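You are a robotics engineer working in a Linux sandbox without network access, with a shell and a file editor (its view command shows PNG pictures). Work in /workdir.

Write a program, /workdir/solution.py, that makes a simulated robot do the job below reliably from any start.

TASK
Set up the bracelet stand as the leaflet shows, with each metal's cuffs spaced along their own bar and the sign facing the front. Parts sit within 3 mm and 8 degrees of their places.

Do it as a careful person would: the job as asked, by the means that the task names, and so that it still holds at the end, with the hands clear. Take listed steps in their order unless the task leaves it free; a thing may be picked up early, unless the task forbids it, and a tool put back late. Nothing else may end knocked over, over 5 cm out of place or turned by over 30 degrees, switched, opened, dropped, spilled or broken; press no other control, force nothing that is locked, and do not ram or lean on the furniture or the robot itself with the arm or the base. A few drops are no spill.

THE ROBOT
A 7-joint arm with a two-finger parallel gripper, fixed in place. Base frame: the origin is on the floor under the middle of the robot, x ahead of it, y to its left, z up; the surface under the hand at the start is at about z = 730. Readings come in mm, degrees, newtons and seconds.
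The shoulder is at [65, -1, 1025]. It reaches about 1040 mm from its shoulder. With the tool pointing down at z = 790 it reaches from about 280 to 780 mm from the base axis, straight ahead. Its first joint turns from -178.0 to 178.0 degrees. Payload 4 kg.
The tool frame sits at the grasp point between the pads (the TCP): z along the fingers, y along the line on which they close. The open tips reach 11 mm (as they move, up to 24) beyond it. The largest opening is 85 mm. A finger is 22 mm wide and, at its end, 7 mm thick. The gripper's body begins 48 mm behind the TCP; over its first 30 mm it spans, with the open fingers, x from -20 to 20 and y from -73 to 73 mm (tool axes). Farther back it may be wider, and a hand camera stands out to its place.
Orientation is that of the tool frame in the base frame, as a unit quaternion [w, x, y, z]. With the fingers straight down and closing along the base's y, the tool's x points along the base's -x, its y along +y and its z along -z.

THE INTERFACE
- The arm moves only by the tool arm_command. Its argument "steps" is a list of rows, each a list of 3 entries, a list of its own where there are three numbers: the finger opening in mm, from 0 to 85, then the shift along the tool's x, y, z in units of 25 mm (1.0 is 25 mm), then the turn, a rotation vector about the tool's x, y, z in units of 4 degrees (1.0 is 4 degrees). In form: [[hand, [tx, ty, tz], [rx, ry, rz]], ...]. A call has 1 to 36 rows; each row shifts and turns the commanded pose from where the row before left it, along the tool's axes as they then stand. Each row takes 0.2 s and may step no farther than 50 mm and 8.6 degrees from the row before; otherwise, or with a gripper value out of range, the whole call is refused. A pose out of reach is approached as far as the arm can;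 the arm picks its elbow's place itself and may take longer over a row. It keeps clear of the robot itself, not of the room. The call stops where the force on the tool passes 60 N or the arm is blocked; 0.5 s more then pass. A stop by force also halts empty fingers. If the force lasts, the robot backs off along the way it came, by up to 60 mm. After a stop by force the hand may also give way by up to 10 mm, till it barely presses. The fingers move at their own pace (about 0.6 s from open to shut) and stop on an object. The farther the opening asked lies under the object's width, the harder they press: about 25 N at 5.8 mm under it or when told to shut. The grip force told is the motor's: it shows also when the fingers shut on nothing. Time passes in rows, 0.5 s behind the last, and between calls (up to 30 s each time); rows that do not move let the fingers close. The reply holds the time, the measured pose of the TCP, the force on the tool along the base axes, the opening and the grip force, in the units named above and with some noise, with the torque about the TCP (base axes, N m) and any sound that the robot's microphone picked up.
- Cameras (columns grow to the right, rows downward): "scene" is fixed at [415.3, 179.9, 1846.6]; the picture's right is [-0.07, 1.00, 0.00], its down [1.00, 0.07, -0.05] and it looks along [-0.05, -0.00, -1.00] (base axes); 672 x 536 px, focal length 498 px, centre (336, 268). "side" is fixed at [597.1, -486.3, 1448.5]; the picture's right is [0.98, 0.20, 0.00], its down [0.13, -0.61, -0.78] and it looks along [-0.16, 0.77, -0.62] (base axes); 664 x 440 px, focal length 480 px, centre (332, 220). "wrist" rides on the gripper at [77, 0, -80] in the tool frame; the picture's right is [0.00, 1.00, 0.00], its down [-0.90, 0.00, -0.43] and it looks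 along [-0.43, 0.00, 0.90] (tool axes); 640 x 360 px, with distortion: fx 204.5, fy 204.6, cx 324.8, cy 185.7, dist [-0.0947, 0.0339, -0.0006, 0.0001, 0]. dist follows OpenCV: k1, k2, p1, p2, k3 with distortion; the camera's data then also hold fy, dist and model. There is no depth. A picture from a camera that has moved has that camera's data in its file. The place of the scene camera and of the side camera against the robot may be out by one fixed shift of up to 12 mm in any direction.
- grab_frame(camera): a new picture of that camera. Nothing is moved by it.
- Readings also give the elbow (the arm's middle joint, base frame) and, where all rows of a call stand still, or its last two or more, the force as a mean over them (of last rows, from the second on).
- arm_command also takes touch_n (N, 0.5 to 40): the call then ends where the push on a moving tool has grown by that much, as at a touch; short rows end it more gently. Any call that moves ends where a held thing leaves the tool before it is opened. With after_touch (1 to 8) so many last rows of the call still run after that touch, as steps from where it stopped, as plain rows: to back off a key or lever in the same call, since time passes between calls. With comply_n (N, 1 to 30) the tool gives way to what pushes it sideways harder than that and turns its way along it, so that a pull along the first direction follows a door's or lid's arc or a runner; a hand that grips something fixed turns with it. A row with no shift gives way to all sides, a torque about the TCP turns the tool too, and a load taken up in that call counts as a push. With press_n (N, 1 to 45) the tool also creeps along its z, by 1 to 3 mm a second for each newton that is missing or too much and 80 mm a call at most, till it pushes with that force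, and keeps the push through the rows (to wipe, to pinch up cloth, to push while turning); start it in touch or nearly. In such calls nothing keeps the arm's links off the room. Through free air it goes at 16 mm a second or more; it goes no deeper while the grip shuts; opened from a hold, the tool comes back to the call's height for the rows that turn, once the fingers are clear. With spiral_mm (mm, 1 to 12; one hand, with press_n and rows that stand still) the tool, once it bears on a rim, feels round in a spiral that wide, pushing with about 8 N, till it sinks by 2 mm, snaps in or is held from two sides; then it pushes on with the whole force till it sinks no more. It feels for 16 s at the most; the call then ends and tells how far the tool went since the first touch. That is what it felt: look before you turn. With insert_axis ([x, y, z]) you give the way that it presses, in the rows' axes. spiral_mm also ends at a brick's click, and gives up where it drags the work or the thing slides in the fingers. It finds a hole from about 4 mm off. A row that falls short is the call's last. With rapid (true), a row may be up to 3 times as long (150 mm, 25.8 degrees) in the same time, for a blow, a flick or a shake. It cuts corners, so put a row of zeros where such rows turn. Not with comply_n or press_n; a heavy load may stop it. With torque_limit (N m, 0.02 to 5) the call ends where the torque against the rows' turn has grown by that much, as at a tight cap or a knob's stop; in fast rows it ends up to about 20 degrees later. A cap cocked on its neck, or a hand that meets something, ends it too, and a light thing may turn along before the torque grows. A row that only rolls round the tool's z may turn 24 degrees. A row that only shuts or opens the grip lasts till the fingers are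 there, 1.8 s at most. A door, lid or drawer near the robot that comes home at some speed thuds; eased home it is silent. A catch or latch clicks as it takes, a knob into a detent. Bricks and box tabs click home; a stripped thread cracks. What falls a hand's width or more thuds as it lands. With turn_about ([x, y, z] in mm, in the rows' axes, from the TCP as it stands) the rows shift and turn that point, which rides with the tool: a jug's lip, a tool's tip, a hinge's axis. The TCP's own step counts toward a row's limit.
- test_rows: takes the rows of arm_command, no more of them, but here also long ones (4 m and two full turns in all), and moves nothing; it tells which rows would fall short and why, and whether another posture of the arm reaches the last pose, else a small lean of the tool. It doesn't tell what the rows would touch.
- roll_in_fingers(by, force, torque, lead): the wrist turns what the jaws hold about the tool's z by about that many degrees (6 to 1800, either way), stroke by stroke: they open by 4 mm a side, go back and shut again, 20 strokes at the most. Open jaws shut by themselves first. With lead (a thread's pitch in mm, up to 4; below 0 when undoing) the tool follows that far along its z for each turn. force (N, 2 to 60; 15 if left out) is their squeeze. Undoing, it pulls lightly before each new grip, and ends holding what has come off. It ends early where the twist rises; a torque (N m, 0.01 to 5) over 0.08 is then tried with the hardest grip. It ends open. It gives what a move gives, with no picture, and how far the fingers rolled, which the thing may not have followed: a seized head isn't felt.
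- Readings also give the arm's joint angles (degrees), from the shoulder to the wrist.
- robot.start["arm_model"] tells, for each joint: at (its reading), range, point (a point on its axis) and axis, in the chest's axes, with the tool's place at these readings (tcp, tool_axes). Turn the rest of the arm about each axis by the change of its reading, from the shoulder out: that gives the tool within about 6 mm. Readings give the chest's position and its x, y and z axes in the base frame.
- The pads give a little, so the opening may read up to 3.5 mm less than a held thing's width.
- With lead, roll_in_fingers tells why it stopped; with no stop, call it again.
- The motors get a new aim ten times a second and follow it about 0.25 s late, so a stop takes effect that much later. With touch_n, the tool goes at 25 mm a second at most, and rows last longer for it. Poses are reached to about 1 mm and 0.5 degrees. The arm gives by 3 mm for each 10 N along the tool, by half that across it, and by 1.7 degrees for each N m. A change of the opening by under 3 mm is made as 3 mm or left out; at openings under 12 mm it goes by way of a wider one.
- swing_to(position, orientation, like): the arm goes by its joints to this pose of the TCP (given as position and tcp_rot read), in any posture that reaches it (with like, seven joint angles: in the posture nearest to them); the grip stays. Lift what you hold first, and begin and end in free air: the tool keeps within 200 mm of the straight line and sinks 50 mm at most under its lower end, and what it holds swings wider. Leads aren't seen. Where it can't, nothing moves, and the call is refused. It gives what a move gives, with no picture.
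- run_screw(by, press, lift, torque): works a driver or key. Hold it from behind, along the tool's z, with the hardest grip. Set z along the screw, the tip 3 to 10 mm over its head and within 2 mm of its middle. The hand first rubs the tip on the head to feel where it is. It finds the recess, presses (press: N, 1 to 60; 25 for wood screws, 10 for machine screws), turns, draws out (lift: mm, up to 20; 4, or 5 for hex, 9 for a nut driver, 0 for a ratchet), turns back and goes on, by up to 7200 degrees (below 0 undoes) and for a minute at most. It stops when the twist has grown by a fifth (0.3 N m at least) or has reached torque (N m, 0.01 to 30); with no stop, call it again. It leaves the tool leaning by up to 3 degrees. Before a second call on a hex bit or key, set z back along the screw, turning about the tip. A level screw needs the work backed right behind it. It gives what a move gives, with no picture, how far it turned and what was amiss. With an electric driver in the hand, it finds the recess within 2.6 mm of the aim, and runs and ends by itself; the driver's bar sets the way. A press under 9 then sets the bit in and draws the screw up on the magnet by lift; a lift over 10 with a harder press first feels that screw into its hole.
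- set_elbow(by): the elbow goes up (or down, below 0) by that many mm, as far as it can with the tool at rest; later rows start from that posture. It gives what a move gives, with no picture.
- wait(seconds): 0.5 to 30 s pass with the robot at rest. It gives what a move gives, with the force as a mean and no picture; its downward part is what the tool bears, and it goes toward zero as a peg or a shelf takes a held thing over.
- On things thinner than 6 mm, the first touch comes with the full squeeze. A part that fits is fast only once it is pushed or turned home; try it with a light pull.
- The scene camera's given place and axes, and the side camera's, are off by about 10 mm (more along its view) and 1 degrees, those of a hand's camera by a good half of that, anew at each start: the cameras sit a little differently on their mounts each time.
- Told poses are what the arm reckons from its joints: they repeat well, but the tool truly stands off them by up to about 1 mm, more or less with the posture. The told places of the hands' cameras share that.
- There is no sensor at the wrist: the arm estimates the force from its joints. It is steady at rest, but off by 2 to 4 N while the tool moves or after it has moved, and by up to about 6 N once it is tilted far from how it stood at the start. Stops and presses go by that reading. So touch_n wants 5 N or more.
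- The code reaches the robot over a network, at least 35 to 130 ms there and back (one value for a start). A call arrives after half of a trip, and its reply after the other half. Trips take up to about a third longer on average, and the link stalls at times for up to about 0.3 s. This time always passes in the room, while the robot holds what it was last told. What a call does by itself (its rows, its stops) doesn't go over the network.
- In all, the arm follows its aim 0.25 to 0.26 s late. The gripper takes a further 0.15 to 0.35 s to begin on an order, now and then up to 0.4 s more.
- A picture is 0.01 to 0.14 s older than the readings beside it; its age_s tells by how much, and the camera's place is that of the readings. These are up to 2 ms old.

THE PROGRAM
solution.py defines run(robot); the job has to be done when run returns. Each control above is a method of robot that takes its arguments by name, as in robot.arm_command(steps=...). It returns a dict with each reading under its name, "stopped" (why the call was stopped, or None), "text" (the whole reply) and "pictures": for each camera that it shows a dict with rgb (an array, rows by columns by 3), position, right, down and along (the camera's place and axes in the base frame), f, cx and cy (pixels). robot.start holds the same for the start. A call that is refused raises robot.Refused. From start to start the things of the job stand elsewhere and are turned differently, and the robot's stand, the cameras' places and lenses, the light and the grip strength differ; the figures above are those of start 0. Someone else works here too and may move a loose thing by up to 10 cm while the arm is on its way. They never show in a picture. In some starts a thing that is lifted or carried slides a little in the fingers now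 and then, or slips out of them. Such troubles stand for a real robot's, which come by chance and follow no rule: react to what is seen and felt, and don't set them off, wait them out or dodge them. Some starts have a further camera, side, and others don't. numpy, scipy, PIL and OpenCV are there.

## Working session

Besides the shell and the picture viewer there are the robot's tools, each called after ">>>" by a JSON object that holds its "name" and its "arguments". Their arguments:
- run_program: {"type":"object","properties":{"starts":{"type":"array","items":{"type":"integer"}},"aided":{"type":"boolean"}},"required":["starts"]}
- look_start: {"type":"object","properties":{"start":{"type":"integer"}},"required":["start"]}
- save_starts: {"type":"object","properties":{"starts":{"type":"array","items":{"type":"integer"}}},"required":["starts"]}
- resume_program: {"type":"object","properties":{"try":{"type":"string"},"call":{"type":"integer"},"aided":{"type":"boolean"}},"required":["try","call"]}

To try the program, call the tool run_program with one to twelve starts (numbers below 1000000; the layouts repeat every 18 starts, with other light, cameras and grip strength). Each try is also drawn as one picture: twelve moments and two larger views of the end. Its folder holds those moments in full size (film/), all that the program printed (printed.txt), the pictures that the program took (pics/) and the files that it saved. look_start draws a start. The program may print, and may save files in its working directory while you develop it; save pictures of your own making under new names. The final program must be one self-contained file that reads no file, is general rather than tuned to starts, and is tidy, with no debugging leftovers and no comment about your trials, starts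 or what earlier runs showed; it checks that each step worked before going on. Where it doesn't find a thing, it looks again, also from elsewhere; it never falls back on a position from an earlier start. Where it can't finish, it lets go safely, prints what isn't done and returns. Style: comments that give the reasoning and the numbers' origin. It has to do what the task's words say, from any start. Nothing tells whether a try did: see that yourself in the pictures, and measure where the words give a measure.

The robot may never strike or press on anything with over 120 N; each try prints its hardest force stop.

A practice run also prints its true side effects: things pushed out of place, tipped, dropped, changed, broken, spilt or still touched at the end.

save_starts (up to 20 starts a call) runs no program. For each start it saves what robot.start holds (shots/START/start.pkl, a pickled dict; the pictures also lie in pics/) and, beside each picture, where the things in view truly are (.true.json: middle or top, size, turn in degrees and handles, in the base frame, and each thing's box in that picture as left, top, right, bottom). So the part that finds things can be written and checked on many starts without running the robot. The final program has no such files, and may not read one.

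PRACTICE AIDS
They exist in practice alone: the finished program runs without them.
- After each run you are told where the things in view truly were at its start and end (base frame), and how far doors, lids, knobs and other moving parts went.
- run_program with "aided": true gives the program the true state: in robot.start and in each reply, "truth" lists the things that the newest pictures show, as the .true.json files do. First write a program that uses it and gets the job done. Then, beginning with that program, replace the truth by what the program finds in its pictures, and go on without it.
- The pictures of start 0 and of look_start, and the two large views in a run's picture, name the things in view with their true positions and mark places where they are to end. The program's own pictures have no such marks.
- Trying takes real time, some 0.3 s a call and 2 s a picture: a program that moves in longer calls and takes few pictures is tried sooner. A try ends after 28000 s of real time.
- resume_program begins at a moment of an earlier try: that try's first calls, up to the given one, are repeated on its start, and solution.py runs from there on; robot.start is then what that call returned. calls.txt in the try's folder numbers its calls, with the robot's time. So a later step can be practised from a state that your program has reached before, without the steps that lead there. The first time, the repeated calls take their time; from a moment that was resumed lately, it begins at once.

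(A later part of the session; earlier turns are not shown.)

```bash
cd /workdir && cat src/g_survey.py; grep -n "POST" src/b_kit.py; sed -n '/^POST/,/^RING/p' src/b_kit.py
```

```text
# ---------------------------------------------------------------- finding things

WORK_AREA = np.array([(-530, -180), (595, 405)])     # the table, as far back as the arm reaches
LETTERS = 0.015      # the brightness varies by about 0.05 over lettering, by under 0.01 on a blank face


def near_views(bench, target, distance, yaw, tilt=0):
    """Viewpoints onto target, those most like the one asked for first."""
    choices = itertools.product(range(-180, 180, 15), range(-40, 50, 10), (0, 30, 60, 120, 180))
    for by, new_tilt, farther in sorted(choices, key=lambda c: abs(c[0]) / 2 + abs(c[1] - tilt) + c[2] / 2):
        yield bench.viewpoint(target, distance + farther, yaw + by, new_tilt)


def look_around(bench, target, distance, yaws):
    """Views of target from these sides, or from as near them as the arm gets."""
    views = []
    for yaw in yaws:
        if bench.visit(T for T in near_views(bench, target, distance, yaw, -15) if all(
                apart(T @ bench.mount, view.camera)[0] > distance / 4 for view in views)):
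            views.append(bench.look())
    return views


def close_views(bench, part, T):
    return look_around(bench, apply(T, part.shape.middle), 125 + 0.7 * part.shape.radius, (90, 210, -30))


def find_stand(bench):
    """Sets the frame to some mm. Returns a picture from high over the base board."""
    arm, pictures = bench.arm, bench.robot.start["pictures"]
    frame = find_mat(pictures.values())
    if not any(arm.face(share * arm.azimuth()) for share in (1, 0.7, 0.3)):
        raise Stuck("the arm does not get into its working posture")
    for azimuth in (0, 45, 0, -45):
        if frame is None and arm.face(azimuth):      # the arm may have hidden the mat: look past it
            frame = find_mat([bench.picture(camera) for camera in pictures])
    if frame is None:
        raise Stuck("the mat with the kit is not to be seen")
    bench.frame = bench.surveyed_frame = frame
    bench.visit(near_views(bench, BOARD[0], 430, 90))
    picture = bench.picture()
    closer = find_mat([picture])
    if closer is not None and apart(closer, frame)[0] < 60:
        bench.frame = bench.surveyed_frame = closer
    return picture


def tour(bench, aside=0):
    """Pictures of the whole work area. They differ widely in direction, which is what tells the
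    camera's error on its mount from an error in the stand's place."""
    pictures = []
    for u, v, yaw, tilt in ((-240, 30, 90, 0), (-90, 150, 170, -10), (-20, -60, 180, -20),
                            (110, 170, 90, 30), (340, 170, 45, 20), (440, 20, 45, 25),
                            (250, -70, 0, -10)):
        if bench.visit(near_views(bench, (u + aside, v, MAT_Z), 270, yaw + aside, tilt)):
            pictures.append(bench.picture())
    return pictures


def find_leaflet(bench, leaflet, views):
    """It stands behind the board, and the hand has to keep clear of it."""
    for view in views:
        view.explain(bench.solids([leaflet]))
    turns = [turn(Z, yaw) for yaw in range(-20, 21, 2)]
    fits = [fit(LEAFLET, T, views, [], (20, 20, 0.3, 1, 0.2, 4), reaches=(9, 6, 4, 2.5))
            for T in scan(LEAFLET, turns, views, [], (-90, 270, 100), (135, 455, 115), 5, 4)]
    leaflet.T = max(fits, key=lambda result: result[1])[0]


def refit(bench, part, views, T, sigma, **options):
    """Fits the part from T. Returns the pose, the share of its edge points that fit, their number."""
    return fit(part.shape, T, views, bench.solids([part]) + FIXTURES.solids, sigma, **options)


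def settled(part, T):
    """T set exactly upright or flat on the ground, if it is that to within the error of a fit;
    else only lifted out of the ground, which shadows make a fit sink into."""
    def gap_under(T):
        points = apply(T, part.shape.skin)
        return np.min(points[:, 2] - ground(points[:, 0], points[:, 1], -2))

    axis, middle = T[:3, :3] @ part.axis, apply(T, part.shape.middle)
    off = (lean_of(axis) + 45) % 90 - 45
    level = pose(middle) @ turn(unit(np.cross(axis, Z)), off) @ pose(-middle) @ T
    if -5 < gap_under(level) < 2.5 and abs(off) < 200 / part.shape.radius:
        return up(-gap_under(level)) @ level
    return up(-gap_under(T)) @ T if -5 < gap_under(T) < 0 else T


def candidates(bench, part, views, low, high, leans, count, guesses=()):
    """Poses with the part's middle between low and high, and their likeness, the best first."""
    shape, others = part.shape, bench.solids([part]) + FIXTURES.solids[2:]   # all but mat and board
    plain = [thing for thing in bench.things
             if thing.shape in (SIDE, BAR) and thing.shape is not shape and not thing.lost]
    for view in views:
        view.explain(bench.solids([part, *plain]) + FIXTURES.solids[2:], plain)
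    spacing = np.clip(shape.radius / 13, 2.5, 5)
    fineness = 2 if guesses and shape.radius < 50 else 1     # a small part in a small space: that is cheap
    step = np.degrees(3 * spacing / shape.radius) / fineness
    turns = orientations(part.axis, leans, step, part.spins, part.stances)
    found, obstacles = [], bench.obstacles([part])
    thick = [solid for solid in obstacles if solid.half.min() > 4.5]
    for T in [*guesses, *scan(shape, turns, views, thick, low, high, spacing, count * fineness, fineness)]:
        close, tried = nearest(views, apply(T, shape.middle), 5), [T]
        for reaches in ((1.6 * spacing, spacing, 2, 1.5), (2.5, 1.5))[:1 + (len(part.fine_spins) > 1)]:
            tried[-1] = max((tried[-1] @ turn(part.axis, spin) for spin in part.fine_spins),
                            key=lambda spun: likeness(shape, spun, close, []))
            tried.append(refit(bench, part, close, tried[-1], (4, 4, 4, 10, 10, 10), axes=pose(shape.middle),
                               reaches=reaches)[0])
        # It should touch something and reach into nothing; in a slot it is up to 9 mm inside the board.
        for T in tried:
            gap = abs(clearance(apply(T, shape.edges[:, :3]), obstacles))
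            if gap < 9.5:
                found.append((T, likeness(shape, T, close, others) - 0.015 * max(gap - 2, 0)))
    found.sort(key=lambda result: -result[1])
    middles = [apply(T, shape.middle) for T, _ in found]
    return [result for k, result in enumerate(found)
            if all(np.linalg.norm(middles[k] - better) > 20 for better in middles[:k])]


def confirm(bench, part, T):
    """Looks closely from three sides. If the part is about at T, notes its pose and returns True."""
    shape, middle, views = part.shape, apply(T, part.shape.middle), close_views(bench, part, T)
    groups = [[lean for lean in leans if abs(lean - lean_of(T[:3, :3] @ part.axis)) < 65] for leans in part.leans]
    found = [result for leans in groups if leans
             for result in candidates(bench, part, views, middle - 12, middle + 12, leans, 4, [T])]
    for T, _ in sorted(found, key=lambda result: -result[1])[:1]:
        others = bench.solids() + FIXTURES.solids[2:]
        fits = [refit(bench, part, views, T @ turn(part.axis, spin), (1, 1, 1, 8, 8, 8),
                      axes=pose(shape.middle), reaches=(3, 2, 1.5))[0] for spin in part.fine_spins]
        T = settled(part, max(fits, key=lambda spun: likeness(shape, spun, views, others)))
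        share, alike = refit(bench, part, views, T, None, reaches=())[1], likeness(shape, T, views, others)
        log('  confirm', part.name, to_twist(T), round(share, 2), round(alike, 2), len(views), round(clearance(apply(T, shape.edges[:, :3]), bench.obstacles([part])), 1))  # DBG
        if share > part.good_fit and alike > max(0.2, part.unmistaken - share):
            if part.T is not None:
                T = min((T @ twin for twin in shape.twins), key=lambda twin: apart(twin, part.T)[1])
            part.T, part.lost = T, False
            part.colour = tint(bench, part, T, views)
    return not part.lost


def search(bench, part, views, area, top=140):
    """Seeks the part in the views, first as it likely lies. Tells whether it was found."""
    doubtful = []
    for leans in part.leans:
        found = candidates(bench, part, views, (*area[0], TABLE_Z + 3), (*area[1], top), leans,
                           int(20 + part.shape.radius / 2))
        log('  search', part.name, leans, [(*apply(T, part.shape.middle).round().tolist(), round(float(a), 2)) for T, a in found[:4]])  # DBG
        likely = [T for T, alike in found[:2] if alike > 0.26]
        if any(confirm(bench, part, T) for T in likely):
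            return True
        doubtful += [result for result in found[len(likely):] if result[1] > 0.1]
    doubtful.sort(key=lambda result: -result[1])
    return any(confirm(bench, part, T) for T, _ in doubtful[:3])


def take_stock(bench, spot):
    """Looks around a spot after a trouble, and finds the mat anew: it lies loose. Returns the views."""
    pictures = [view.picture for view in look_around(bench, (*spot[:2], 0), 300, (0, 90, 180, 270))]
    before = bench.surveyed_frame
    share = bench.calibrate(pictures, mount_too=False)
    if share < 0.6:
        bench.surveyed_frame = find_mat(pictures)
        if bench.surveyed_frame is None or bench.calibrate(pictures, mount_too=False) < 0.6:
            bench.frame = bench.surveyed_frame = before
            raise Stuck("the mat is not where it was")
    log('  stock', round(share, 2), to_twist(inverse(before) @ bench.frame))  # DBG
    for thing in bench.things:
        if thing.T is not None and not over(MAT, *thing.T[:2, 3]):
            thing.T = inverse(bench.frame) @ before @ thing.T
    return [bench.view(picture) for picture in pictures]


def recheck(bench, views):
    """Notes the parts that the views, and then closer ones, show to have left their places."""
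    def is_gone(part, shown_in):
        _, share, seen = refit(bench, part, shown_in, part.T, (0.7, 0.7, 0.7, 1, 1, 1))
        if seen > 60 and share < 0.8 * part.good_fit: log('  recheck', part.name, part.T[:3, 3], round(share, 2), seen)  # DBG
        return seen > 60 and share < 0.8 * part.good_fit

    for part in bench.parts():
        if not part.lost:
            part.lost = (is_gone(part, nearest(views, apply(part.T, part.shape.middle), 3))
                         and is_gone(part, close_views(bench, part, part.T) or views))


def still_at(bench, part, T, views):
    """Whether the lost part is about at T after all, perhaps askew; notes its pose if so."""
    middle, leans = apply(T, part.shape.middle), lean_of(T[:3, :3] @ part.axis) + np.array([0, 7, -7, 14, -14])
    found = candidates(bench, part, views, middle - 25, middle + 25, leans, 12, [T])
    log('  still at', part.name, [(*apply(T, part.shape.middle).round().tolist(), round(float(a), 2)) for T, a in found[:2]])  # DBG
    return any(alike > 0.24 and confirm(bench, part, T) for T, alike in found[:1])


def find(bench, part):
    """Finds a lost part: where it last stood or was to go, around where it was lost, then anywhere."""
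    if part.T is not None:
        spot, reach = apply(part.T, part.shape.middle), 150 + part.shape.radius / 2
        below = [T for T in part.aims[-1:] if np.linalg.norm((T - part.T)[:2, 3]) < 60]
        views = take_stock(bench, spot)
        found = (any(still_at(bench, part, T, views) for T in [part.stood_at, *below])
                 or search(bench, part, views, np.clip([spot[:2] - reach, spot[:2] + reach], *WORK_AREA))
                 or any(is_on_post(bench, part, T) for T in below))
        recheck(bench, views)
        if found:
            return
    for aside in (40, -40):
        if search(bench, part, [bench.view(picture) for picture in tour(bench, aside)], WORK_AREA, 80):
            return
    raise Stuck(f"the {part.name} is nowhere to be seen")


def find_all(bench):
    """Finds all lost parts, the large ones first, as the hand has to stay over their height.

    Where they have the same shape, their metals tell which is which.
    """
    found = []
    for _ in range(12):
        lost = sorted((part for part in bench.things if part.lost), key=lambda part: -part.shape.radius)
        if not lost:
            break
        find(bench, lost[0])
        found.append(lost[0])
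    else:
        raise Stuck("the parts do not stay where they are seen")
    for a, b in itertools.permutations(found, 2):
        if a.shape is b.shape and not any(tints is None for tints in (a.metal, b.metal, a.colour, b.colour)):
            if (a.metal - b.metal) @ (a.colour - b.colour) < 0:
                a.T, a.colour, b.T, b.colour = b.T, b.colour, a.T, a.colour


def tint(bench, part, T, views):
    """Logs of red over green and of green over blue where the part's outer wall is, if it is at T."""
    if part.wall is None:
        return None
    points, colours = apply(T, part.wall), [np.zeros((0, 3))]
    outwards = unit(points - T[:3, 3])
    for view in nearest(views, T[:3, 3], 4):
        facing = (unit(view.eye - points) * outwards).sum(axis=1) > 0.3
        shown = points[facing & view.unhidden(points, bench.solids())]
        colours.append(sample(view.image, view.project(shown)[0]) + 4)
    colours = np.vstack(colours)
    colours = colours[colours.max(axis=1) < 250]     # highlights have no colour
    return np.median(np.log(colours[:, :2] / colours[:, 1:]), axis=0) if len(colours) > 4 else None


def low_look(bench, part, target, others):
    """A list of the view onto target from 25 degrees over the table, from another side than the
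    other views; empty if the hand gets to no such place."""
    solids = [s for s in bench.solids([part]) + FIXTURES.solids[2:] if s.distance(target[None])[0] > 18]

    def viewpoints():
        for distance, tilt, yaw in itertools.product((130, 160, 200, 250), (-35, -25, -15), range(0, 360, 15)):
            eye, T = target + distance * heading(yaw, 25), hand_down(yaw, tilt)
            if all(unit(eye - target) @ unit(view.eye - target) < 0.85 for view in others) and not any(
                    solid.hides(target[None], eye, 10)[0] for solid in solids):
                yield pose(eye - (T @ bench.mount)[:3, 3]) @ T

    return [bench.look()] if bench.visit(viewpoints()) else []


def is_on_post(bench, part, place):
    """Whether the part is a ring that has dropped onto the post; notes that place if so.

    Its edges lie too near the post's to tell, but from low down its colour does. The bare shaft is
    yellower by 0.1 at its foot than higher up, a brass ring by 0.5, a silver one by -0.1.
    """
    views = []
    for _ in range(2 if isinstance(part, Ring) and over(BOARD, *place[:2, 3]) else 0):
        views += low_look(bench, part, place[:3, 3], views)
        metal, wood = (tint(bench, part, T, views) for T in (place, shift(*HOLE, 34)))
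        log('  on post', metal, wood, len(views))  # DBG
        if metal is not None and wood is not None and abs(metal[1] - wood[1] - 0.1) > 0.15:
            part.T, part.lost = place, False
            break
    return not part.lost


def turn_of_peg(bench, post):
    """Fits the square peg of the standing post, which shows under the flange only from low down."""
    views = []
    for _ in range(3):
        views += low_look(bench, post, post.T[:3, 3] - 7 * Z, views)
    T, share, _ = refit(bench, post, views, post.T, post.play)
    if views and share < post.good_fit:
        post.lost = True
        raise Trouble("the post is not where it was")
    others = bench.solids([post]) + FIXTURES.solids + [s.moved(T) for s in POST.solids[1:]]
    fits = [fit(PEG, T @ turn(Z, yaw), views, others, (0.2, 0.2, 0.2, 0.1, 0.1, 6), reaches=(2.5, 1.5, 1.5))
            for yaw in range(0, 90, 10)]
    log('  peg', len(views), round(share, 2), [(round(float(to_twist(f[0])[5] % 90)), round(f[1] * f[2])) for f in fits])  # DBG
    post.T = pose(T[:3, 3], max(fits, key=lambda result: result[1] * result[2])[0][:3, :3])


def lettering(bench, sign, T, views):
    """How much the brightness varies from letter to letter, on the two halves of the front that the
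    sign would have at T; None if no view shows that face."""
    x, z = np.meshgrid(np.arange(-50, 50.0), np.r_[10:18, 25:33])
    points = apply(T, np.dstack([x, np.full_like(x, -3), z]))
    best, variation = 0.25, None
    for view in views:
        shown = view.unhidden(points.reshape(-1, 3), bench.solids([sign]) + FIXTURES.solids)
        facing = shown.mean() * unit(view.eye - points[8, 50]) @ -T[:3, 1]
        if facing > best:
            patch = np.log(sample(view.image, view.project(points)[0]).sum(axis=2) + 10)
            detail = np.abs(cv2.blur(patch, (3, 3)) - cv2.blur(patch, (15, 3))) * shown.reshape(x.shape)
            best, variation = facing, [np.median(half) for half in np.split(detail, 2)]
    log('  lettering', round(best, 2), variation and np.round(variation, 4).tolist())  # DBG
    return variation


def read_sign(bench, sign):
    """Turns the sign's pose so that its lettering is at the front and in the upper half."""
    middle, back = pose(SIGN.middle), np.degrees(np.arctan2(sign.T[1, 1], sign.T[0, 1]))
    views = look_around(bench, apply(sign.T, SIGN.middle), 150, (back, back + 180))
    T, share, _ = refit(bench, sign, views, sign.T, sign.slack())
    if views and share < sign.good_fit:
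        sign.lost = True
        raise Trouble("the sign is not where it was")
    flipped = T @ turn(Z, 180)
    front, rear = (lettering(bench, sign, side, views) for side in (T, flipped))
    if (rear and max(rear) > LETTERS) or (front and max(front) < LETTERS and not rear):
        T, front = flipped, rear
    if front and front[0] > max(LETTERS, front[1]):
        T = T @ middle @ turn(Y, 180) @ inverse(middle)
    sign.T = T
100:SIDE, BAR, CUFF, POST, RING = side_shape(), bar_shape(), cuff_shape(), post_shape(), ring_shape()
```

```bash
cd /workdir && grep -H -E "  peg " runs/0*/log.txt | cut -c1-150 | awk '{print}' | tail -50
```

```text
runs/014_start22/log.txt:[289]   peg 2 0.63 [(np.float64(19.3), np.float64(0.21), 78), (np.float64(35.8), np.float64(0.32), 88), (np.float64(47.9), np
runs/015_start31/log.txt:[330]   peg 2 0.67 [(np.float64(62.7), np.float64(0.38), 79), (np.float64(81.2), np.float64(0.67), 88), (np.float64(81.7), np
runs/015_start32/log.txt:[299]   peg 2 0.64 [(np.float64(52.7), np.float64(0.47), 88), (np.float64(55.5), np.float64(0.49), 88), (np.float64(76.4), np
runs/015_start33/log.txt:[307]   peg 2 0.66 [(np.float64(57.9), np.float64(0.51), 79), (np.float64(59.7), np.float64(0.47), 79), (np.float64(87.0), np
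runs/015_start34/log.txt:[375]   peg 2 0.66 [(np.float64(75.0), np.float64(0.37), 78), (np.float64(81.2), np.float64(0.35), 78), (np.float64(85.7), np
runs/016_start35/log.txt:[299]   peg 3 0.72 [(51, 65), (56, 74), (70, 54), (78, 50), (88, 45), (11, 34), (42, 55), (45, 56), (48, 69)]
runs/016_start44/log.txt:[388]   peg 1 0.79 [(51, 23), (62, 25), (71, 28), (87, 36), (3, 40), (6, 37), (10, 32), (22, 18), (43, 15)]
runs/017_start44/log.txt:[328]   peg 1 0.83 [(55, 29), (65, 29), (74, 33), (87, 35), (4, 37), (7, 31), (17, 18), (36, 13), (49, 26)]
runs/017_start45/log.txt:[325]   peg 3 0.69 [(88, 48), (10, 43), (19, 48), (44, 64), (48, 64), (59, 80), (61, 80), (62, 86), (66, 81)]
runs/017_start48/log.txt:[336]   peg 3 0.7 [(24, 81), (25, 79), (46, 44), (59, 41), (65, 46), (79, 32), (6, 42), (21, 78), (23, 80)]
runs/018_start5/log.txt:[410]   peg 2 0.62 [(75, 47), (88, 29), (3, 24), (10, 20), (36, 14), (40, 16), (59, 18), (73, 43), (74, 47)]
runs/018_start5/log.txt:[451]   peg 2 0.67 [(66, 50), (66, 50), (80, 36), (87, 34), (2, 32), (20, 11), (32, 13), (49, 26), (65, 52)]
runs/019_start0/log.txt:[358]   peg 1 0.54 [(1, 15), (9, 14), (20, 11), (34, 20), (35, 20), (44, 14), (64, 7), (73, 8), (85, 15)]
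runs/019_start11/log.txt:[348]   peg 3 0.68 [(12, 90), (12, 88), (13, 89), (14, 89), (27, 51), (58, 36), (64, 50), (71, 48), (73, 52)]
runs/020_start16/log.txt:[868]   peg 3 0.74 [(45, 68), (47, 71), (48, 77), (48, 82), (53, 73), (69, 41), (89, 31), (10, 28), (22, 27)]
runs/020_start3/log.txt:[369]   peg 0 0.0 [(7, 0), (17, 0), (27, 0), (37, 0), (47, 0), (57, 0), (67, 0), (77, 0), (87, 0)]
runs/020_start8/log.txt:[373]   peg 2 0.78 [(65, 55), (75, 61), (87, 65), (3, 66), (7, 69), (10, 66), (26, 24), (53, 54), (58, 54)]
runs/021_start11/log.txt:[440]   peg 3 0.6 [(68, 54), (85, 42), (13, 66), (14, 62), (15, 56), (20, 59), (47, 41), (64, 56), (65, 57)]
runs/021_start11/log.txt:[481]   peg 3 0.66 [(21, 79), (22, 83), (22, 83), (36, 45), (58, 52), (65, 53), (67, 55), (78, 47), (2, 34)]
runs/021_start8/log.txt:[598]   peg 2 0.73 [(63, 44), (67, 47), (81, 51), (89, 49), (7, 58), (11, 48), (23, 24), (47, 32), (58, 47)]
runs/022_start1/log.txt:[602]   peg 3 0.68 [(89, 44), (26, 79), (30, 80), (31, 81), (32, 81), (36, 83), (54, 68), (71, 57), (79, 54)]
runs/022_start13/log.txt:[350]   peg 2 0.79 [(80, 72), (81, 76), (83, 76), (1, 55), (17, 30), (43, 28), (50, 31), (75, 63), (79, 72)]
runs/022_start14/log.txt:[450]   peg 2 0.57 [(43, 26), (49, 31), (53, 39), (58, 34), (77, 17), (4, 37), (5, 44), (6, 44), (31, 27)]
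runs/022_start7/log.txt:[717]   peg 3 0.53 [(2, 21), (26, 52), (27, 52), (28, 51), (49, 76), (50, 80), (50, 80), (64, 38), (75, 26)]
runs/022_start7/log.txt:[763]   peg 3 0.65 [(43, 61), (49, 80), (51, 85), (54, 83), (64, 57), (76, 47), (4, 40), (14, 44), (32, 54)]
runs/022_start9/log.txt:[701]   peg 3 0.64 [(57, 70), (63, 72), (64, 74), (80, 46), (89, 45), (14, 44), (26, 45), (41, 66), (42, 68)]
runs/022_start9/log.txt:[775]   peg 3 0.74 [(3, 77), (3, 79), (7, 69), (18, 54), (42, 30), (49, 29), (72, 43), (78, 54), (2, 72)]
runs/026_start101/log.txt:[341]   peg 3 0.73 [(21, 84), (23, 79), (28, 73), (50, 54), (53, 46), (69, 32), (5, 68), (10, 82), (12, 82)]
runs/026_start102/log.txt:[439]   peg 3 0.62 [(87, 36), (22, 70), (23, 70), (23, 72), (24, 71), (49, 40), (60, 41), (67, 38), (82, 38)]
runs/026_start103/log.txt:[307]   peg 3 0.7 [(82, 89), (83, 88), (9, 41), (32, 25), (38, 33), (49, 39), (55, 43), (81, 91), (82, 91)]
runs/026_start104/log.txt:[408]   peg 2 0.68 [(3, 56), (4, 60), (5, 63), (25, 33), (43, 32), (55, 42), (57, 38), (69, 30), (89, 47)]
runs/026_start105/log.txt:[559]   peg 2 0.71 [(60, 52), (63, 44), (0, 36), (3, 35), (24, 33), (33, 44), (37, 42), (46, 44), (59, 51)]
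runs/026_start106/log.txt:[364]   peg 3 0.64 [(81, 22), (5, 23), (10, 25), (17, 18), (47, 46), (49, 53), (49, 53), (49, 55), (55, 42)]
runs/029_start107/log.txt:[452]   peg 3 0.58 [(77, 48), (88, 44), (13, 41), (20, 39), (43, 60), (45, 56), (48, 64), (51, 56), (72, 49)]
runs/029_start108/log.txt:[389]   peg 1 0.61 [(60, 9), (78, 17), (88, 23), (4, 27), (10, 21), (31, 21), (32, 20), (33, 19), (52, 8)]
runs/029_start108/log.txt:[477]   peg 1 0.6 [(32, 21), (42, 6), (59, 6), (76, 11), (81, 10), (4, 19), (11, 21), (24, 22), (25, 23)]
runs/029_start109/log.txt:[406]   peg 3 0.58 [(64, 69), (65, 64), (70, 72), (87, 61), (12, 57), (27, 85), (28, 84), (30, 80), (32, 79)]
runs/029_start110/log.txt:[365]   peg 1 0.57 [(11, 21), (21, 16), (29, 16), (33, 18), (54, 3), (62, 6), (77, 10), (86, 13), (3, 18)]
runs/029_start110/log.txt:[448]   peg 1 0.71 [(34, 26), (38, 28), (41, 29), (67, 17), (71, 18), (80, 23), (90, 26), (7, 20), (20, 19)]
runs/029_start111/log.txt:[399]   peg 0 0.0 [(26, 0), (36, 0), (46, 0), (56, 0), (66, 0), (76, 0), (86, 0), (6, 0), (16, 0)]
runs/029_start111/log.txt:[432]   peg 0 0.0 [(74, 0), (84, 0), (4, 0), (14, 0), (24, 0), (34, 0), (44, 0), (54, 0), (64, 0)]
runs/029_start111/log.txt:[521]   peg 0 0.0 [(73, 0), (83, 0), (3, 0), (13, 0), (23, 0), (33, 0), (43, 0), (53, 0), (63, 0)]
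runs/029_start111/log.txt:[609]   peg 0 0.0 [(70, 0), (80, 0), (0, 0), (10, 0), (20, 0), (30, 0), (40, 0), (50, 0), (60, 0)]
runs/029_start111/log.txt:[694]   peg 0 0.0 [(33, 0), (43, 0), (53, 0), (63, 0), (73, 0), (83, 0), (3, 0), (13, 0), (23, 0)]
runs/029_start112/log.txt:[393]   peg 3 0.64 [(42, 71), (45, 77), (47, 78), (52, 71), (59, 59), (78, 46), (89, 42), (18, 43), (21, 44)]
runs/029_start113/log.txt:[442]   peg 2 0.79 [(78, 64), (85, 50), (15, 19), (34, 18), (44, 32), (59, 46), (67, 54), (76, 63), (76, 62)]
runs/029_start114/log.txt:[370]   peg 1 0.61 [(55, 22), (75, 15), (79, 16), (87, 10), (12, 13), (21, 12), (31, 10), (46, 14), (56, 26)]
```

```bash
cd /workdir && cat src/h_plan.py; sed -n 20,45p runs/029_start111/log.txt | cut -c1-160
```

```text
# ---------------------------------------------------------------- planning a move

AMPLE_ROOM = 4
FAIR_ROOM = 0.7                                      # with less, a further stop is the safer way
LEAST_ROOM = -1.5                                    # the hand's solids are a little generous
HANDY_REACH = (380, 680)                             # from the robot's axis, most grips can be had
MOST_LEAN = 57                                       # degrees; beyond, the wrist gets near the table

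# Take the part with grip, lift it along way_out and set it at place, with so much room for the hand.
Move = collections.namedtuple("Move", "room grip way_out place")


def backed(tool, distance):
    """The tool drawn upwards in the plane of its pads, so that open fingers slide off a part."""
    closing = tool[:3, 1]
    return pose(distance * unit(Z - closing[2] * closing)) @ tool


def lean_of_hand(tool):
    return lean_of(-tool[:3, 2])


class Planner:
    """Finds grips and moves for one part, among the other things as they now lie."""

    def __init__(self, bench, part):
        self.bench, self.part, self.obstacles = bench, part, bench.obstacles([part])
        self.rooms, self.grip_lists = {}, {}         # a search for stops asks for the same ones often

    def hand_room(self, poses, opening):
        return self.bench.room(poses, opening, self.obstacles, spacing=4, enough=AMPLE_ROOM + 1)

    def room_for(self, grip, way):
        """The open hand's clearance along a way that ends at the part, less a little if awkward."""
        key = (grip.opening, np.round(way, 2).tobytes())
        if key not in self.rooms:
            self.rooms[key], joints = -np.inf, self.bench.posture(way[-1])
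            if joints is not None and self.bench.posture(way[0]) is not None:
                # The tips come close to the ground by design: there they only must not touch it.
                room = self.hand_room([backed(way[-1], 3)] + way[:-1], grip.opening)
                if room > LEAST_ROOM and self.hand_room(way[-1:], grip.width) > min(room - 1, 0.2):
                    self.rooms[key] = room - abs(joints[6]) / 250 - lean_of_hand(way[-1]) / 200
        return self.rooms[key]

    def grips(self, T):
        """The part's grips at T from above, but for those that have failed there."""
        key = T.tobytes()
        if key not in self.grip_lists:
            self.grip_lists[key] = [
                grip for grip in self.part.grips(T) if lean_of_hand(T @ grip.T) < MOST_LEAN
                and not any(max(apart(T @ grip.T, other)) < 9 for other in self.part.failed)]
        return self.grip_lists[key]

    def end_of(self, grip, place):
        """The room that this grip has at place, and the twin of place where it has the most."""
        best = (-np.inf, place)
        for end in (place @ twin for twin in self.part.twins):
            if lean_of_hand(end @ grip.T) < MOST_LEAN:
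                way = [T @ grip.T for T in self.part.way_in(end, 0)]
                room = self.room_for(grip, [backed(way[-1], self.part.overlook)] + way)
                if room > best[0] + 0.01:
                    best = (room, end)
        return best

    def ways_out(self, T):
        """Paths on which the part at T catches on nothing: the first of its own ways or else, for
        each of 8 headings, the shortest that draws it level from under what is over it."""
        points, top = self.part.shape.edges[:, :3], up(self.part.overlook)
        allowed = clearance(apply(T, points), self.obstacles, 0) - 1

        def is_free(way):
            return all(clearance(apply(on, points), self.obstacles, 0) > allowed
                       for on in along_path([T] + way, 3))

        def drawn(by):
            return [up(2.5) @ T, pose(by + 2.5 * Z) @ T, pose(by) @ top @ T]

        ways = [way for way in self.part.ways_out(T) if is_free(way)][:1]
        for ahead in map(heading, range(0, 360, 45)) if not ways else ():
            free = (drawn((far + 5) * ahead) for far in (5, 15, 25, 40, 60, 85, 115)  # 5 mm to spare
                    if is_free(drawn(far * ahead)) and is_free(drawn((far + 5) * ahead)))
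            ways += itertools.islice(free, 1)
        return sorted(ways, key=lambda way: apart(way[-1], T)[0])

    def move(self, T, place, ways_out, tight=False):
        """The first of the part's grips with ample room at T and at place, else the one with the most.

        For a tight move the fingers open by only 2.5 mm a side, and may brush what is around.
        """
        part, best = self.part, Move(LEAST_ROOM if tight else FAIR_ROOM, None, None, None)
        ups = np.array([(place @ twin)[2, :3] for twin in part.twins])
        for grip in self.grips(T) if ways_out else ():
            if np.min(ups @ grip.T[:3, 2]) > -np.cos(np.radians(MOST_LEAN)):
                continue
            tool, grip = T @ grip.T, grip._replace(opening=grip.width + 5) if tight else grip
            room = self.room_for(grip, [backed(tool, by) for by in (part.overlook, 20, 0)])
            if room > best.room:
                room_there, end = self.end_of(grip, place)
                room = min(room, room_there + part.snug)
            for way in ways_out:
                if room > best.room and self.bench.posture(way[-1] @ grip.T) is not None:
                    lifted = along_path([tool] + [on @ grip.T for on in way], 20)
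                    room_out = min(room, self.hand_room(lifted, grip.width) + 1)
                    if room_out > best.room:
                        best = Move(room_out, grip, way, end)
            if best.room > AMPLE_ROOM:
                break
        return best if best.grip else None

    def open_places(self, lies):
        """The most open spot of level ground for the part, for each of these turns and 8 headings."""
        shape, places = self.part.shape, []
        solids = self.bench.solids([self.part]) + FIXTURES.solids[2:] + SURROUNDINGS[1:]
        u, v = np.meshgrid(*map(np.arange, *WORK_AREA, (10, 10)))
        level = ground(u, v).astype(np.float32)
        spots = np.c_[u.ravel(), v.ravel(), level.ravel() + 5]
        room = np.min([s.distance(spots) for s in solids], axis=0).reshape(u.shape)
        room = np.float32(np.minimum(room, 90) * over(TABLE, u, v, -30))
        if shape.radius < 80:                        # a small or thin part could drop into a slot
            room *= ~over(BOARD, u, v)
        reach = np.linalg.norm(apply(self.bench.frame, spots)[:, :2], axis=1).reshape(u.shape)
        for lie, yaw in itertools.product(lies, range(0, 360, 45)):
            T = turn(Z, yaw) @ lie @ pose(-shape.middle)
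            skin, footprint = apply(T, shape.skin), np.zeros((25, 25), np.uint8)
            footprint[tuple(np.round(skin[:, 1::-1].T / 10).astype(int) + 12)] = 1
            free = cv2.erode(room, footprint, borderValue=0) * (np.clip(reach, *HANDY_REACH) == reach)
            free *= cv2.erode(level, footprint) == cv2.dilate(level, footprint)
            if free.max() > 8:
                spot = spots[np.argmax(free - abs(reach - np.mean(HANDY_REACH)) / 30)]
                places.append(pose(spot) @ up(-5 - skin[:, 2].min()) @ T)
        return places

    def stops(self):
        """The places where the part can be set down for a while."""
        part, others = self.part, self.bench.solids([self.part])
        # A part that has fallen into a tight spot may first have to be lifted out just as it lies.
        as_it_lies = [pose(rotation=part.T[:3, :3])] if lean_of(part.T[:3, 2]) > 15 else []
        racks = [T for T in part.racks if clearance(apply(T, part.shape.skin), others) > 15]
        return racks + self.open_places([*part.lies, *as_it_lies])

    def away_from(self, spot):
        """A move to a stop that leaves the hand room at that spot, or None.

        Whatever only leans on the part slides off as it is lifted.
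        """
        part = self.part
        ways_out = self.ways_out(part.T) or part.ways_out(part.T)[:1]
        far = [T for T in self.stops() if np.linalg.norm(apply(T, part.shape.skin) - spot, axis=1).min() > 70]
        return next(filter(None, (self.move(part.T, T, ways_out, tight)
                                  for tight in (False, True) for T in far)), None)

    def plan(self, place):
        """The part's next move: to place if some grip allows that, else to where it can be taken
        anew, on the way with the fewest such stops. None if there is no way."""
        part, ways_out = self.part, self.ways_out(self.part.T)
        direct = self.move(part.T, place, ways_out)
        if direct or not ways_out:
            return direct
        all_stops = [(T, self.ways_out(T)) for T in self.stops()]
        for tight in (False, True):
            stops, ends = all_stops, [place]
            while ends:
                first = next(filter(None, (self.move(part.T, end, ways_out, tight) for end in ends)), None)
                if first:
                    return first
                leads_on = [any(self.move(T, end, ways, tight) for end in ends) for T, ways in stops]
                ends = [T for (T, _), leads in zip(stops, leads_on) if leads]
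                stops = [stop for stop, leads in zip(stops, leads_on) if not leads]
        return None

    def slides(self):
        """Level shifts that the part is free to make, those that take it most into the open first."""
        part, skin = self.part, apply(self.part.T, self.part.shape.skin)
        foot = min(skin[:, 2].mean(), skin[:, 2].min() + 9.5)        # what is lower hardly hinders a grip
        walls = [s for s in self.obstacles if s.bounds[1, 2] > foot]
        gap, own_yaw = clearance(skin, self.obstacles, 0), np.degrees(np.arctan2(part.T[1, 0], part.T[0, 0]))

        def worth(points):
            reach = np.linalg.norm(apply(self.bench.frame, points.mean(axis=0))[:2])
            space = np.min([s.distance(points) for s in walls], axis=0)
            return np.minimum(space, 50).mean() - abs(reach - np.clip(reach, *HANDY_REACH)) / 15

        found, rim = [], max(rim for rim in range(-30, 30, 2) if over(TABLE, *skin[:, :2].T, -rim - 2).all())
        for yaw in range(0, 360, 15) if gap > -4 else ():    # deeper in a solid, it stands in a holder
            best = (worth(skin) + 0.5, None)
            for distance in range(5, 201, 5):
                by = distance * heading(own_yaw + yaw)
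                on_table = over(TABLE, *(skin + by)[:, :2].T, -rim).all()
                if not on_table or clearance(skin + by, self.obstacles, 0) < gap - 1.5:
                    break
                best = max(best, (worth(skin + by) - distance / 50, by), key=lambda slide: slide[0])
            found.append(best)
        found = [by for _, by in sorted(found, key=lambda slide: -slide[0]) if by is not None]
        return found + [by / 2 for by in found if np.linalg.norm(by) > 25]

    def push(self, by, beside=0):
        """The path of the shut fingers that pushes the part by that shift, or None. Low down and in
        line with its middle, it neither tips nor turns much; beside is a share of its half width."""
        bench, part, ahead, across = self.bench, self.part, unit(by), unit(np.cross(Z, by))
        skin = apply(part.T, part.shape.skin)
        aim = apply(part.T, part.shape.middle) + beside * np.ptp(skin @ across) / 2 * across
        heights = np.arange(skin[:, 2].min() + 4, skin[:, 2].max() - 2, 6)[:5]
        for tilt, height, aside in itertools.product((0, 20, -20, 40, -40, 52, -52), heights, (90, -90, 0, 180)):
            yaw = np.degrees(np.arctan2(by[1], by[0])) + aside
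            corner = 11 * np.sin(np.radians(abs(tilt)))      # the tips' lowest corner, under their middle
            tool = shift(*aim[:2], height + corner) @ hand_down(yaw, tilt) @ up(-tip_reach(0))
            hand = apply(tool, hand_skin(0, 4))
            hand = hand[hand[:, 2] < skin[:, 2].max() + 1]
            back = next((back for back in np.arange(part.shape.radius + 60, -20, -3)
                         if clearance(hand - back * ahead, part.solids(), 1) < 1), None)
            if back is not None:
                start, end = pose(-(back + 7) * ahead) @ tool, pose(by - back * ahead) @ tool
                off = pose(-6 * ahead) @ end
                path = [start @ up(-80), start, end, off, off @ up(-80)]
                if (self.hand_room(path, 0) > 1 and all(bench.posture(T) is not None for T in path)
                        and bench.room(along_path(path[:2], 10), 0, part.solids(), spacing=4) > 2
                        and self.hand_room(along_path(path, 10), 0) > 1):
                    return path
        return None
[82]   seat 0 False [ 0.17 -0.54  0.42] [0.0, 0.6, 2.1] [27.0, 37.7, -0.9, 90.2, -3.7, 42.5, 19.9]
[92]   inspect side [-0.12 -0.05  0.99  0.04  0.09  0.06] 0.86 1019 0.86 [0.85 0.86 0.84 0.82 0.86 0.49]
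[92] plan side 4.8 9 1 [-100.    0.    0.    0.    0.    0.]
[96] side at [-376.9    69.85   -4.99    0.05    0.11    0.02] moved [ 0.57 -0.35  0.13 -0.04  0.27  0.09] 0.93
[98]   down False [-0.3  -0.66 -0.65 -0.2   0.24 -0.12] [0.3, 0.8, 1.7] [78.6, 55.0, 7.4, 55.3, -1.1, 60.9, -29.2]
[100]   in hand [-0.05  0.34  0.13 -0.08 -0.3   0.03] 0.88 104 8.7
[102]   in hand [-0.03  0.37  0.09 -0.06 -0.35  0.07] 0.86 104 8.7
[104]   in hand [-0.61  0.4   2.99  0.02 -0.17  0.08] 0.66 104 8.7
[104]   slid [-0.56  0.06  2.87  0.09  0.14  0.05]
[106]   seat 0 False [ 0.89  1.05 11.29] [-4.4, -5.2, 18.0] [53.7, 34.2, 5.1, 94.7, -3.5, 40.6, -2.6]
[109]   in hand [-0.02  0.42 -0.39  0.04  2.57  0.1 ] 0.81 106 8.7
[109]   slid [ 0.01  0.09 -0.52  0.11  2.87  0.06]
[111]   touch [-100.52    6.7   114.68] [-1.6, -1.1, 2.6]
[112]   seat 1 True [ 0.33  0.35 10.55] [-1.4, 0.0, 0.4] [54.1, 35.1, 5.6, 92.7, -3.8, 43.7, -2.2]
[115]   in hand [-0.05  0.33 -0.3   0.   -0.1  -0.03] 0.8 111 8.7
[117]   seat 2 False [0.59 3.4  8.52] [1.3, 1.0, 12.1] [53.2, 37.6, 4.6, 87.8, -3.2, 49.3, -2.8]
[120]   in hand [-0.21  0.45  0.42  0.03 -3.49  0.01] 0.91 106 8.7
[120]   slid [-0.17  0.11  0.29  0.1  -3.19 -0.03]
[122]   seat 3 False [ 0.01 -0.08  1.31] [0.7, -1.6, 3.5] [53.8, 35.1, 4.9, 95.2, -3.1, 39.4, -2.9]
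[135]   inspect side [-0.13  0.29  1.2   0.12  0.01 -0.05] 0.89 986 0.89 [0.89 0.88 0.88 0.81 0.89 0.54]
[135] plan bar 4.7 24 1 [  0. -62.  61.   0.   0.   0.]
[139] bar at [-167.06   60.33   -5.46   -0.44   -0.54   89.97] moved [-0.12  0.43  0.26  1.74  0.03 -0.06] 0.91
[141]   down False [ 0.99 -0.33  0.14  0.11 -0.08 -0.42] [-0.1, -1.4, 1.2] [52.5, 61.8, -4.6, 55.9, 2.6, 62.0, -10.4]
[143]   in hand [ 0.15  0.36 -0.1  -0.09 -1.65  0.34] 0.89 95 23.9
[145]   in hand [ 0.16  0.41 -0.04 -0.11 -1.51  0.33] 0.95 95 23.9
[149]   in hand [ 0.14  0.36 -0.05 -0.09 -1.46  0.29] 0.94 96 23.9
```

```bash
cd /workdir && cat src/e_bench.py; cat off.py
```

```text
# ---------------------------------------------------------------- the bench

class Bench:
    """What is known of the table, and looks and moves in the stand's frame."""

    def __init__(self, robot):
        self.robot, self.arm = robot, Arm(robot)
        self.told_mount = inverse(self.arm.tool) @ told_pose(robot.start["pictures"]["wrist"])
        self.mount_error = np.eye(4)
        self.frame = self.surveyed_frame = None      # the stand's frame in the robot's
        self.things = []
        self.held = self.grip = None                 # the part in the fingers, and how it was taken
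        self.in_hand = self.as_seen = None           # its pose in the tool, and as the camera has it
        self.load = self.way_out = None              # points that it takes up; the tool's first path

    @property
    def tool(self):
        return inverse(self.frame) @ self.arm.tool

    @property
    def mount(self):
        return self.told_mount @ self.mount_error

    def parts(self):
        return [thing for thing in self.things if isinstance(thing, Part)]

    def solids(self, but=()):
        """The solids of all loose things whose places are known."""
        if self.held:
            self.held.T = self.tool @ self.in_hand
        return [s for thing in self.things if thing not in but for s in thing.solids()]

    def obstacles(self, but=()):
        return self.solids(but) + FIXTURES.solids + SURROUNDINGS

    def hazards(self):
        """What the travelling hand keeps clear of: a lost part may stand anywhere on the table."""
        heights = [min(2 * thing.shape.radius, 150) for thing in self.things if thing.lost]
        layer = [box((0, 0, MAT_Z), (3000, 3000, 2 * max(heights)))] if heights else []
        return self.obstacles([self.held]) + layer

    # ------------------------------------------------------------ looking

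    def picture(self, camera="wrist"):
        picture = self.robot.grab_frame(camera=camera)["pictures"][camera]
        if camera == "wrist":                        # fresher than the reading after the last move
            self.arm.tool = told_pose(picture) @ inverse(self.told_mount)
        return picture

    def view(self, picture, tool=None):
        """The hand camera's picture in the stand's frame; with tool, the view it would have there."""
        if tool is None:
            tool = inverse(self.frame) @ told_pose(picture) @ inverse(self.told_mount)
        fingers = [s.moved(tool) for s in hand_solids(round(self.arm.width))]
        return View(picture, tool @ self.mount, fingers)

    def look(self):
        """Takes a picture, and sets the frame right for this spot by the fixed things in it.

        The tool truly stands up to 1 mm off its told pose, and differently in each posture.
        """
        picture = self.picture()
        self.frame = self.surveyed_frame
        T = fit(FIXTURES, np.eye(4), [self.view(picture)], self.solids(),
                (0.7, 0.7, 0.7, 0.1, 0.1, 0.1), self.tool, (3, 2, 1.5))[0]
        self.frame = self.surveyed_frame @ T
        return self.view(picture)

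    def viewpoint(self, target, distance, yaw, tilt=0):
        """The tool's pose that has the target a little over the picture's middle, off the fingers."""
        T = hand_down(yaw, tilt)
        return pose(target - apply(T @ self.mount, distance * unit(np.array([0, -0.15, 1])))) @ T

    def calibrate(self, pictures, mount_too=True):
        """Finds the frame and the camera's error on its mount together, from the fixed things.

        Each picture may also be off by a shift of its own, the arm's error in that posture.
        Returns the share of the edge points that ended on edges.
        """
        count = len(pictures)
        mount = np.repeat((8, 1) if mount_too else (0.01, 0.01), 3)
        sigma = np.r_[20, 20, 3, 0.1, 0.1, 3, mount, np.full(3 * count, 0.4)]
        unknown, start, mount_start = np.zeros(len(sigma)), self.surveyed_frame, self.mount_error
        self.frame = start
        for reach in (12, 9, 6, 4, 2.5, 1.5, 1.5):
            gains, offsets, seen = [], [], 0
            for k, picture in enumerate(pictures):
                view = self.view(picture)
                view.camera = shift(*-unknown[12 + 3 * k:15 + 3 * k]) @ view.camera
                rows = view.outline(FIXTURES, np.eye(4))
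                rows = rows[view.unhidden(rows[:, :3], self.solids() + FIXTURES.solids)]
                found, offset, gain = view.match(rows, reach)
                points, gain = rows[found, :3], gain[found]
                gains.append(np.hstack([twist_gain(points, gain, np.eye(4)),
                                        -twist_gain(points, gain, view.camera),
                                        np.kron(np.eye(count)[k], gain)]))
                offsets.append(offset[found])
                seen += len(rows)
            offsets = np.concatenate(offsets)
            unknown += robust_step(np.vstack(gains), offsets, sigma, unknown, reach)
            self.frame = self.surveyed_frame = start @ from_twist(unknown[:6])
            self.mount_error = mount_start @ from_twist(unknown[6:12])
        return np.sum(np.abs(offsets) < 1) / max(seen, 1)

    # ------------------------------------------------------------ moving

    def posture(self, T, spare=1):
        return self.arm.posture(self.frame @ T, spare)

    def room(self, poses, opening, obstacles, load=(), spacing=8, enough=20):
        """The least clearance of the hand, and of the points that it carries, at these poses."""
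        points = np.vstack([hand_skin(round(opening), spacing), *load])
        for T in poses:
            enough = clearance(apply(T, points), obstacles, enough)
        return enough

    def fingers_hold(self, grip):
        """The pads give, so that the opening reads up to 3.5 mm less than what they hold."""
        gone = "left the tool" in (self.arm.reading["stopped"] or "")
        return not gone and -4.5 < self.arm.width - grip.width < 2

    def move(self, path, step, touch=None):
        """Goes through the poses of path; with touch (N), returns whether it met something.

        The force is only an estimate, and a part that has wedged often comes free as the hand
        gives way. So a touch counts only if it comes again.
        """
        options = {"touch_n": touch} if touch else {}
        path = [self.arm.tool] + [self.frame @ T for T in path]
        stopped = self.arm.follow(path[1:], step, **options)
        if stopped and touch and (not self.held or self.fingers_hold(self.grip)):
            log('  touch', self.tool[:3, 3], self.arm.reading['ft_force'])  # DBG
            stopped = self.arm.follow(rest_of(path, self.arm.tool), min(step, 3), **options)
        if self.held and not self.fingers_hold(self.grip):
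            part, self.held = self.held, None
            part.T, part.lost = self.tool @ self.in_hand, True
            raise Trouble(f"the {part.name} slipped out of the fingers")
        if stopped and not touch:
            raise Trouble(f"the arm stopped on its way: {stopped}")
        return bool(stopped)

    def raised(self, T, height):
        """T lifted to that height, or as near it as the arm reaches, and the joint angles there.

        Far out, the arm gets higher with the fingers pointing outwards.
        """
        lift, origin = max(height - T[2, 3], 0), pose(T[:3, 3])
        outwards = unit(np.cross(T[:3, 3] - inverse(self.frame)[:3, 3], Z))
        for less, tilt in itertools.product(np.arange(0, lift, 15), (0, 8, 16, 24)):
            if tilt < (lift - less) / 2:
                lifted = up(lift - less) @ origin @ turn(outwards, tilt) @ inverse(origin) @ T
                joints = self.posture(lifted, spare=0.3)
                if joints is not None:
                    return lifted, joints
        return T, self.arm.solve(self.frame @ T)

    def route(self, goal, opening):
        """Up, across and down to goal: the lowest such way that is clear, or None.

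        The way across is even in the joint angles, so the wrist never turns the wrong way round.
        Empty fingers change to the opening on it, so they need room both before and after that.
        """
        obstacles = self.hazards()
        openings, load = ([self.arm.width], [self.load]) if self.held else ([self.arm.width, opening], [])

        def room_at(poses):
            return min(self.room(poses, width, obstacles, load) for width in openings)

        best = (5, None)                             # less room than 5 mm is no way at all
        for height in range(int(min(self.tool[2, 3], goal[2, 3])), 420, 15):
            (a, joints_a), (b, joints_b) = self.raised(self.tool, height), self.raised(goal, height)
            if joints_a is None or joints_b is None:
                break
            count = 2 + int(np.dot(apart(a, b), (1, 3)) / 20)
            across = [inverse(self.frame) @ self.arm.forward(joints)[0]
                      for joints in np.linspace(joints_a, joints_b, count)[1:-1]]
            room = room_at([a, b])
            if room > best[0]:
                room = min(room, room_at([a, *across]))
            if room > best[0]:
                best = (room, [a, *across, b, goal])
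            if room >= 15:                           # covers the corners that the arm cuts
                break
        return best[1]

    def straighten(self):
        """Rows leave the posture to the arm. If it has left the plain one, it takes that up again."""
        if not self.arm.is_plain():
            log('  straighten', self.arm.reading['joint angles'])  # DBG
            self.move([up(max(320 - self.tool[2, 3], 0)) @ self.tool], 30)
            self.arm.face(self.arm.azimuth())

    def travel(self, goal, opening=0):
        """Takes the hand to goal, with a halt over the start and over the goal."""
        for _ in range(2):
            self.straighten()
            route = self.route(goal, opening)
            if route is None:
                raise Trouble("there is no clear way for the hand")
            lifted, *across, _ = route
            step = 30 if self.held else 45
            if apart(lifted, self.tool)[0] > 3:
                self.move([lifted], step)
            self.arm.opening = float(opening)
            self.move(across, step)
            if apart(goal, self.tool)[0] > 3 and self.arm.is_plain():
                self.move([goal], step)
            self.arm.raise_elbow()
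            if self.arm.is_plain() and apart(goal, self.tool)[0] < 8:
                return
        raise Trouble("the arm does not get to where it is needed")

    def visit(self, viewpoints):
        """Travels to the first of the viewpoints that it can get to; tells if there was one."""
        obstacles = self.hazards()
        clear = (T for T in viewpoints if self.posture(T, spare=1.5) is not None
                 and self.room([up(height) @ T for height in (0, 40, 80)], 85, obstacles) > 15)
        for T in itertools.islice(clear, 6):
            try:
                self.travel(T, 85)
                return True
            except Trouble:
                log('  visit fails', T[:3, 3], self.arm.reading['stopped'])  # DBG
                if self.arm.reading["stopped"]:      # it met something that is not known: keep away
                    self.arm.follow([up(40) @ self.arm.tool], 12)
                    break
        return False
from core import *
exec(open('/workdir/dbg.py').read())
from mont import mont
import glob,time,sys
def kit():
    sides=[Side('s',shift(*p,-4.5)) for p in SIDE_HOLDERS]
    bars=[Bar('b',shift(u,60,-6)@turn(Z,90)) for u in (-167,-222,-277)]
    cuffs=[Cuff('c',shift(u,v,17)) for v in RACK_V for u in RACK_PLACES]
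    return sides+bars+cuffs+[Sign('sign',shift(*SIGN_HOLDER,-18)),Thing('leaflet',LEAFLET,shift(50,230,TABLE_Z))]
def surveyed(i):
    f=sorted(glob.glob(f'/workdir/runs/0[01][90]_start{i}/log.pkl'))[-1]
    log=load_log(f)
    class R: start=log[0][2]
    b=Bench(R); b.things=kit(); pics=[r['pictures']['wrist'] for n,k,r in log if n=='grab_frame']
    b.frame=b.surveyed_frame=find_mat(pics[:1]); b.calibrate(pics)
    return b,pics
def overlay(view,items,solids=(),sc=2,crop=None):
    im=cv2.resize(view.picture['rgb'][...,::-1],None,fx=sc,fy=sc,interpolation=cv2.INTER_CUBIC); allp=[]
    for shape,T in items:
        rows=view.outline(shape,T); rows=rows[view.unhidden(rows[:,:3],list(solids)+[s.moved(T) for s in shape.solids])]
        for x,y in (view.project(rows[:,:3])[0]+0.5)*sc-0.5:
            im[int(round(y)),int(round(x))]=(255,0,255)
    if crop is not None:
        c=((view.project(np.array(crop[0],float)[None])[0][0]+0.5)*sc).astype(int); h=crop[1]*sc
        im=cv2.getRectSubPix(im,(2*h,2*h),(float(c[0]),float(c[1])))
    return im
def restore(run):
    """bench with frame and mount of a run, and its log"""
    log_=load_log(f'/workdir/runs/{run}/log.pkl')
    class R: start=log_[0][2]
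    b=Bench(R); b.things=kit()
    l=[x for x in open(f'/workdir/runs/{run}/log.txt') if 'survey' in x][0].split('[')
    F,M=[from_twist(np.array([float(x) for x in s.split(']')[0].split()])) for s in l[2:4]]
    b.frame=b.surveyed_frame=F; b.mount_error=M
    def at(k):
        for n,a,r in log_[:k+1][::-1]:
            if 'gripper_width' in r: b.arm.note(r); break
        class Rb:
            def grab_frame(camera): return log_[k][2]
        b.robot=Rb
        return b.look()
    return b,log_,at
def resurvey(run):
    """bench as after the kit's refit in the survey of that run, its log, at, and the survey's views"""
    b,lg,at=restore(run)
    k=int([x for x in open(f'/workdir/runs/{run}/log.txt') if 'survey' in x][0][1:].split(']')[0])
    views=[b.view(r['pictures']['wrist']) for n,a,r in lg[:k+1] if n=='grab_frame' and 'wrist' in r['pictures']]
    find_leaflet(b,b.things[-1],views)
    for p in b.things[:-1]: p.T=refit(b,p,nearest(views,p.T[:3,3],4),p.T,p.play)[0]
    return b,lg,at,views
def looks(lg,at,a,z): return [at(k) for k in range(a,z+1) if lg[k][0]=='grab_frame']
def snap(run,k,cache={}):
    """bench as it was at the last log line up to call k; its log; at"""
    if run not in cache: cache.clear(); cache[run]=restore(run),pickle.load(open(f'/workdir/runs/{run}/snaps.pkl','rb'))
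    (b,lg,at),S=cache[run]; s=S[max(j for j in S if j<=k)]
    b.frame,b.surveyed_frame,b.mount_error=s['frame'],s['surveyed'],s['mount']; b.things=[]
    for c,n,T,lost in s['things']:
        t=Thing(n,LEAFLET,T) if c=='Thing' else globals()[c](n,T); t.lost=lost; b.things.append(t)
    for n,a,r in lg[:k+1][::-1]:
        if 'gripper_width' in r: b.arm.note(r); break
    return b,lg,at
```

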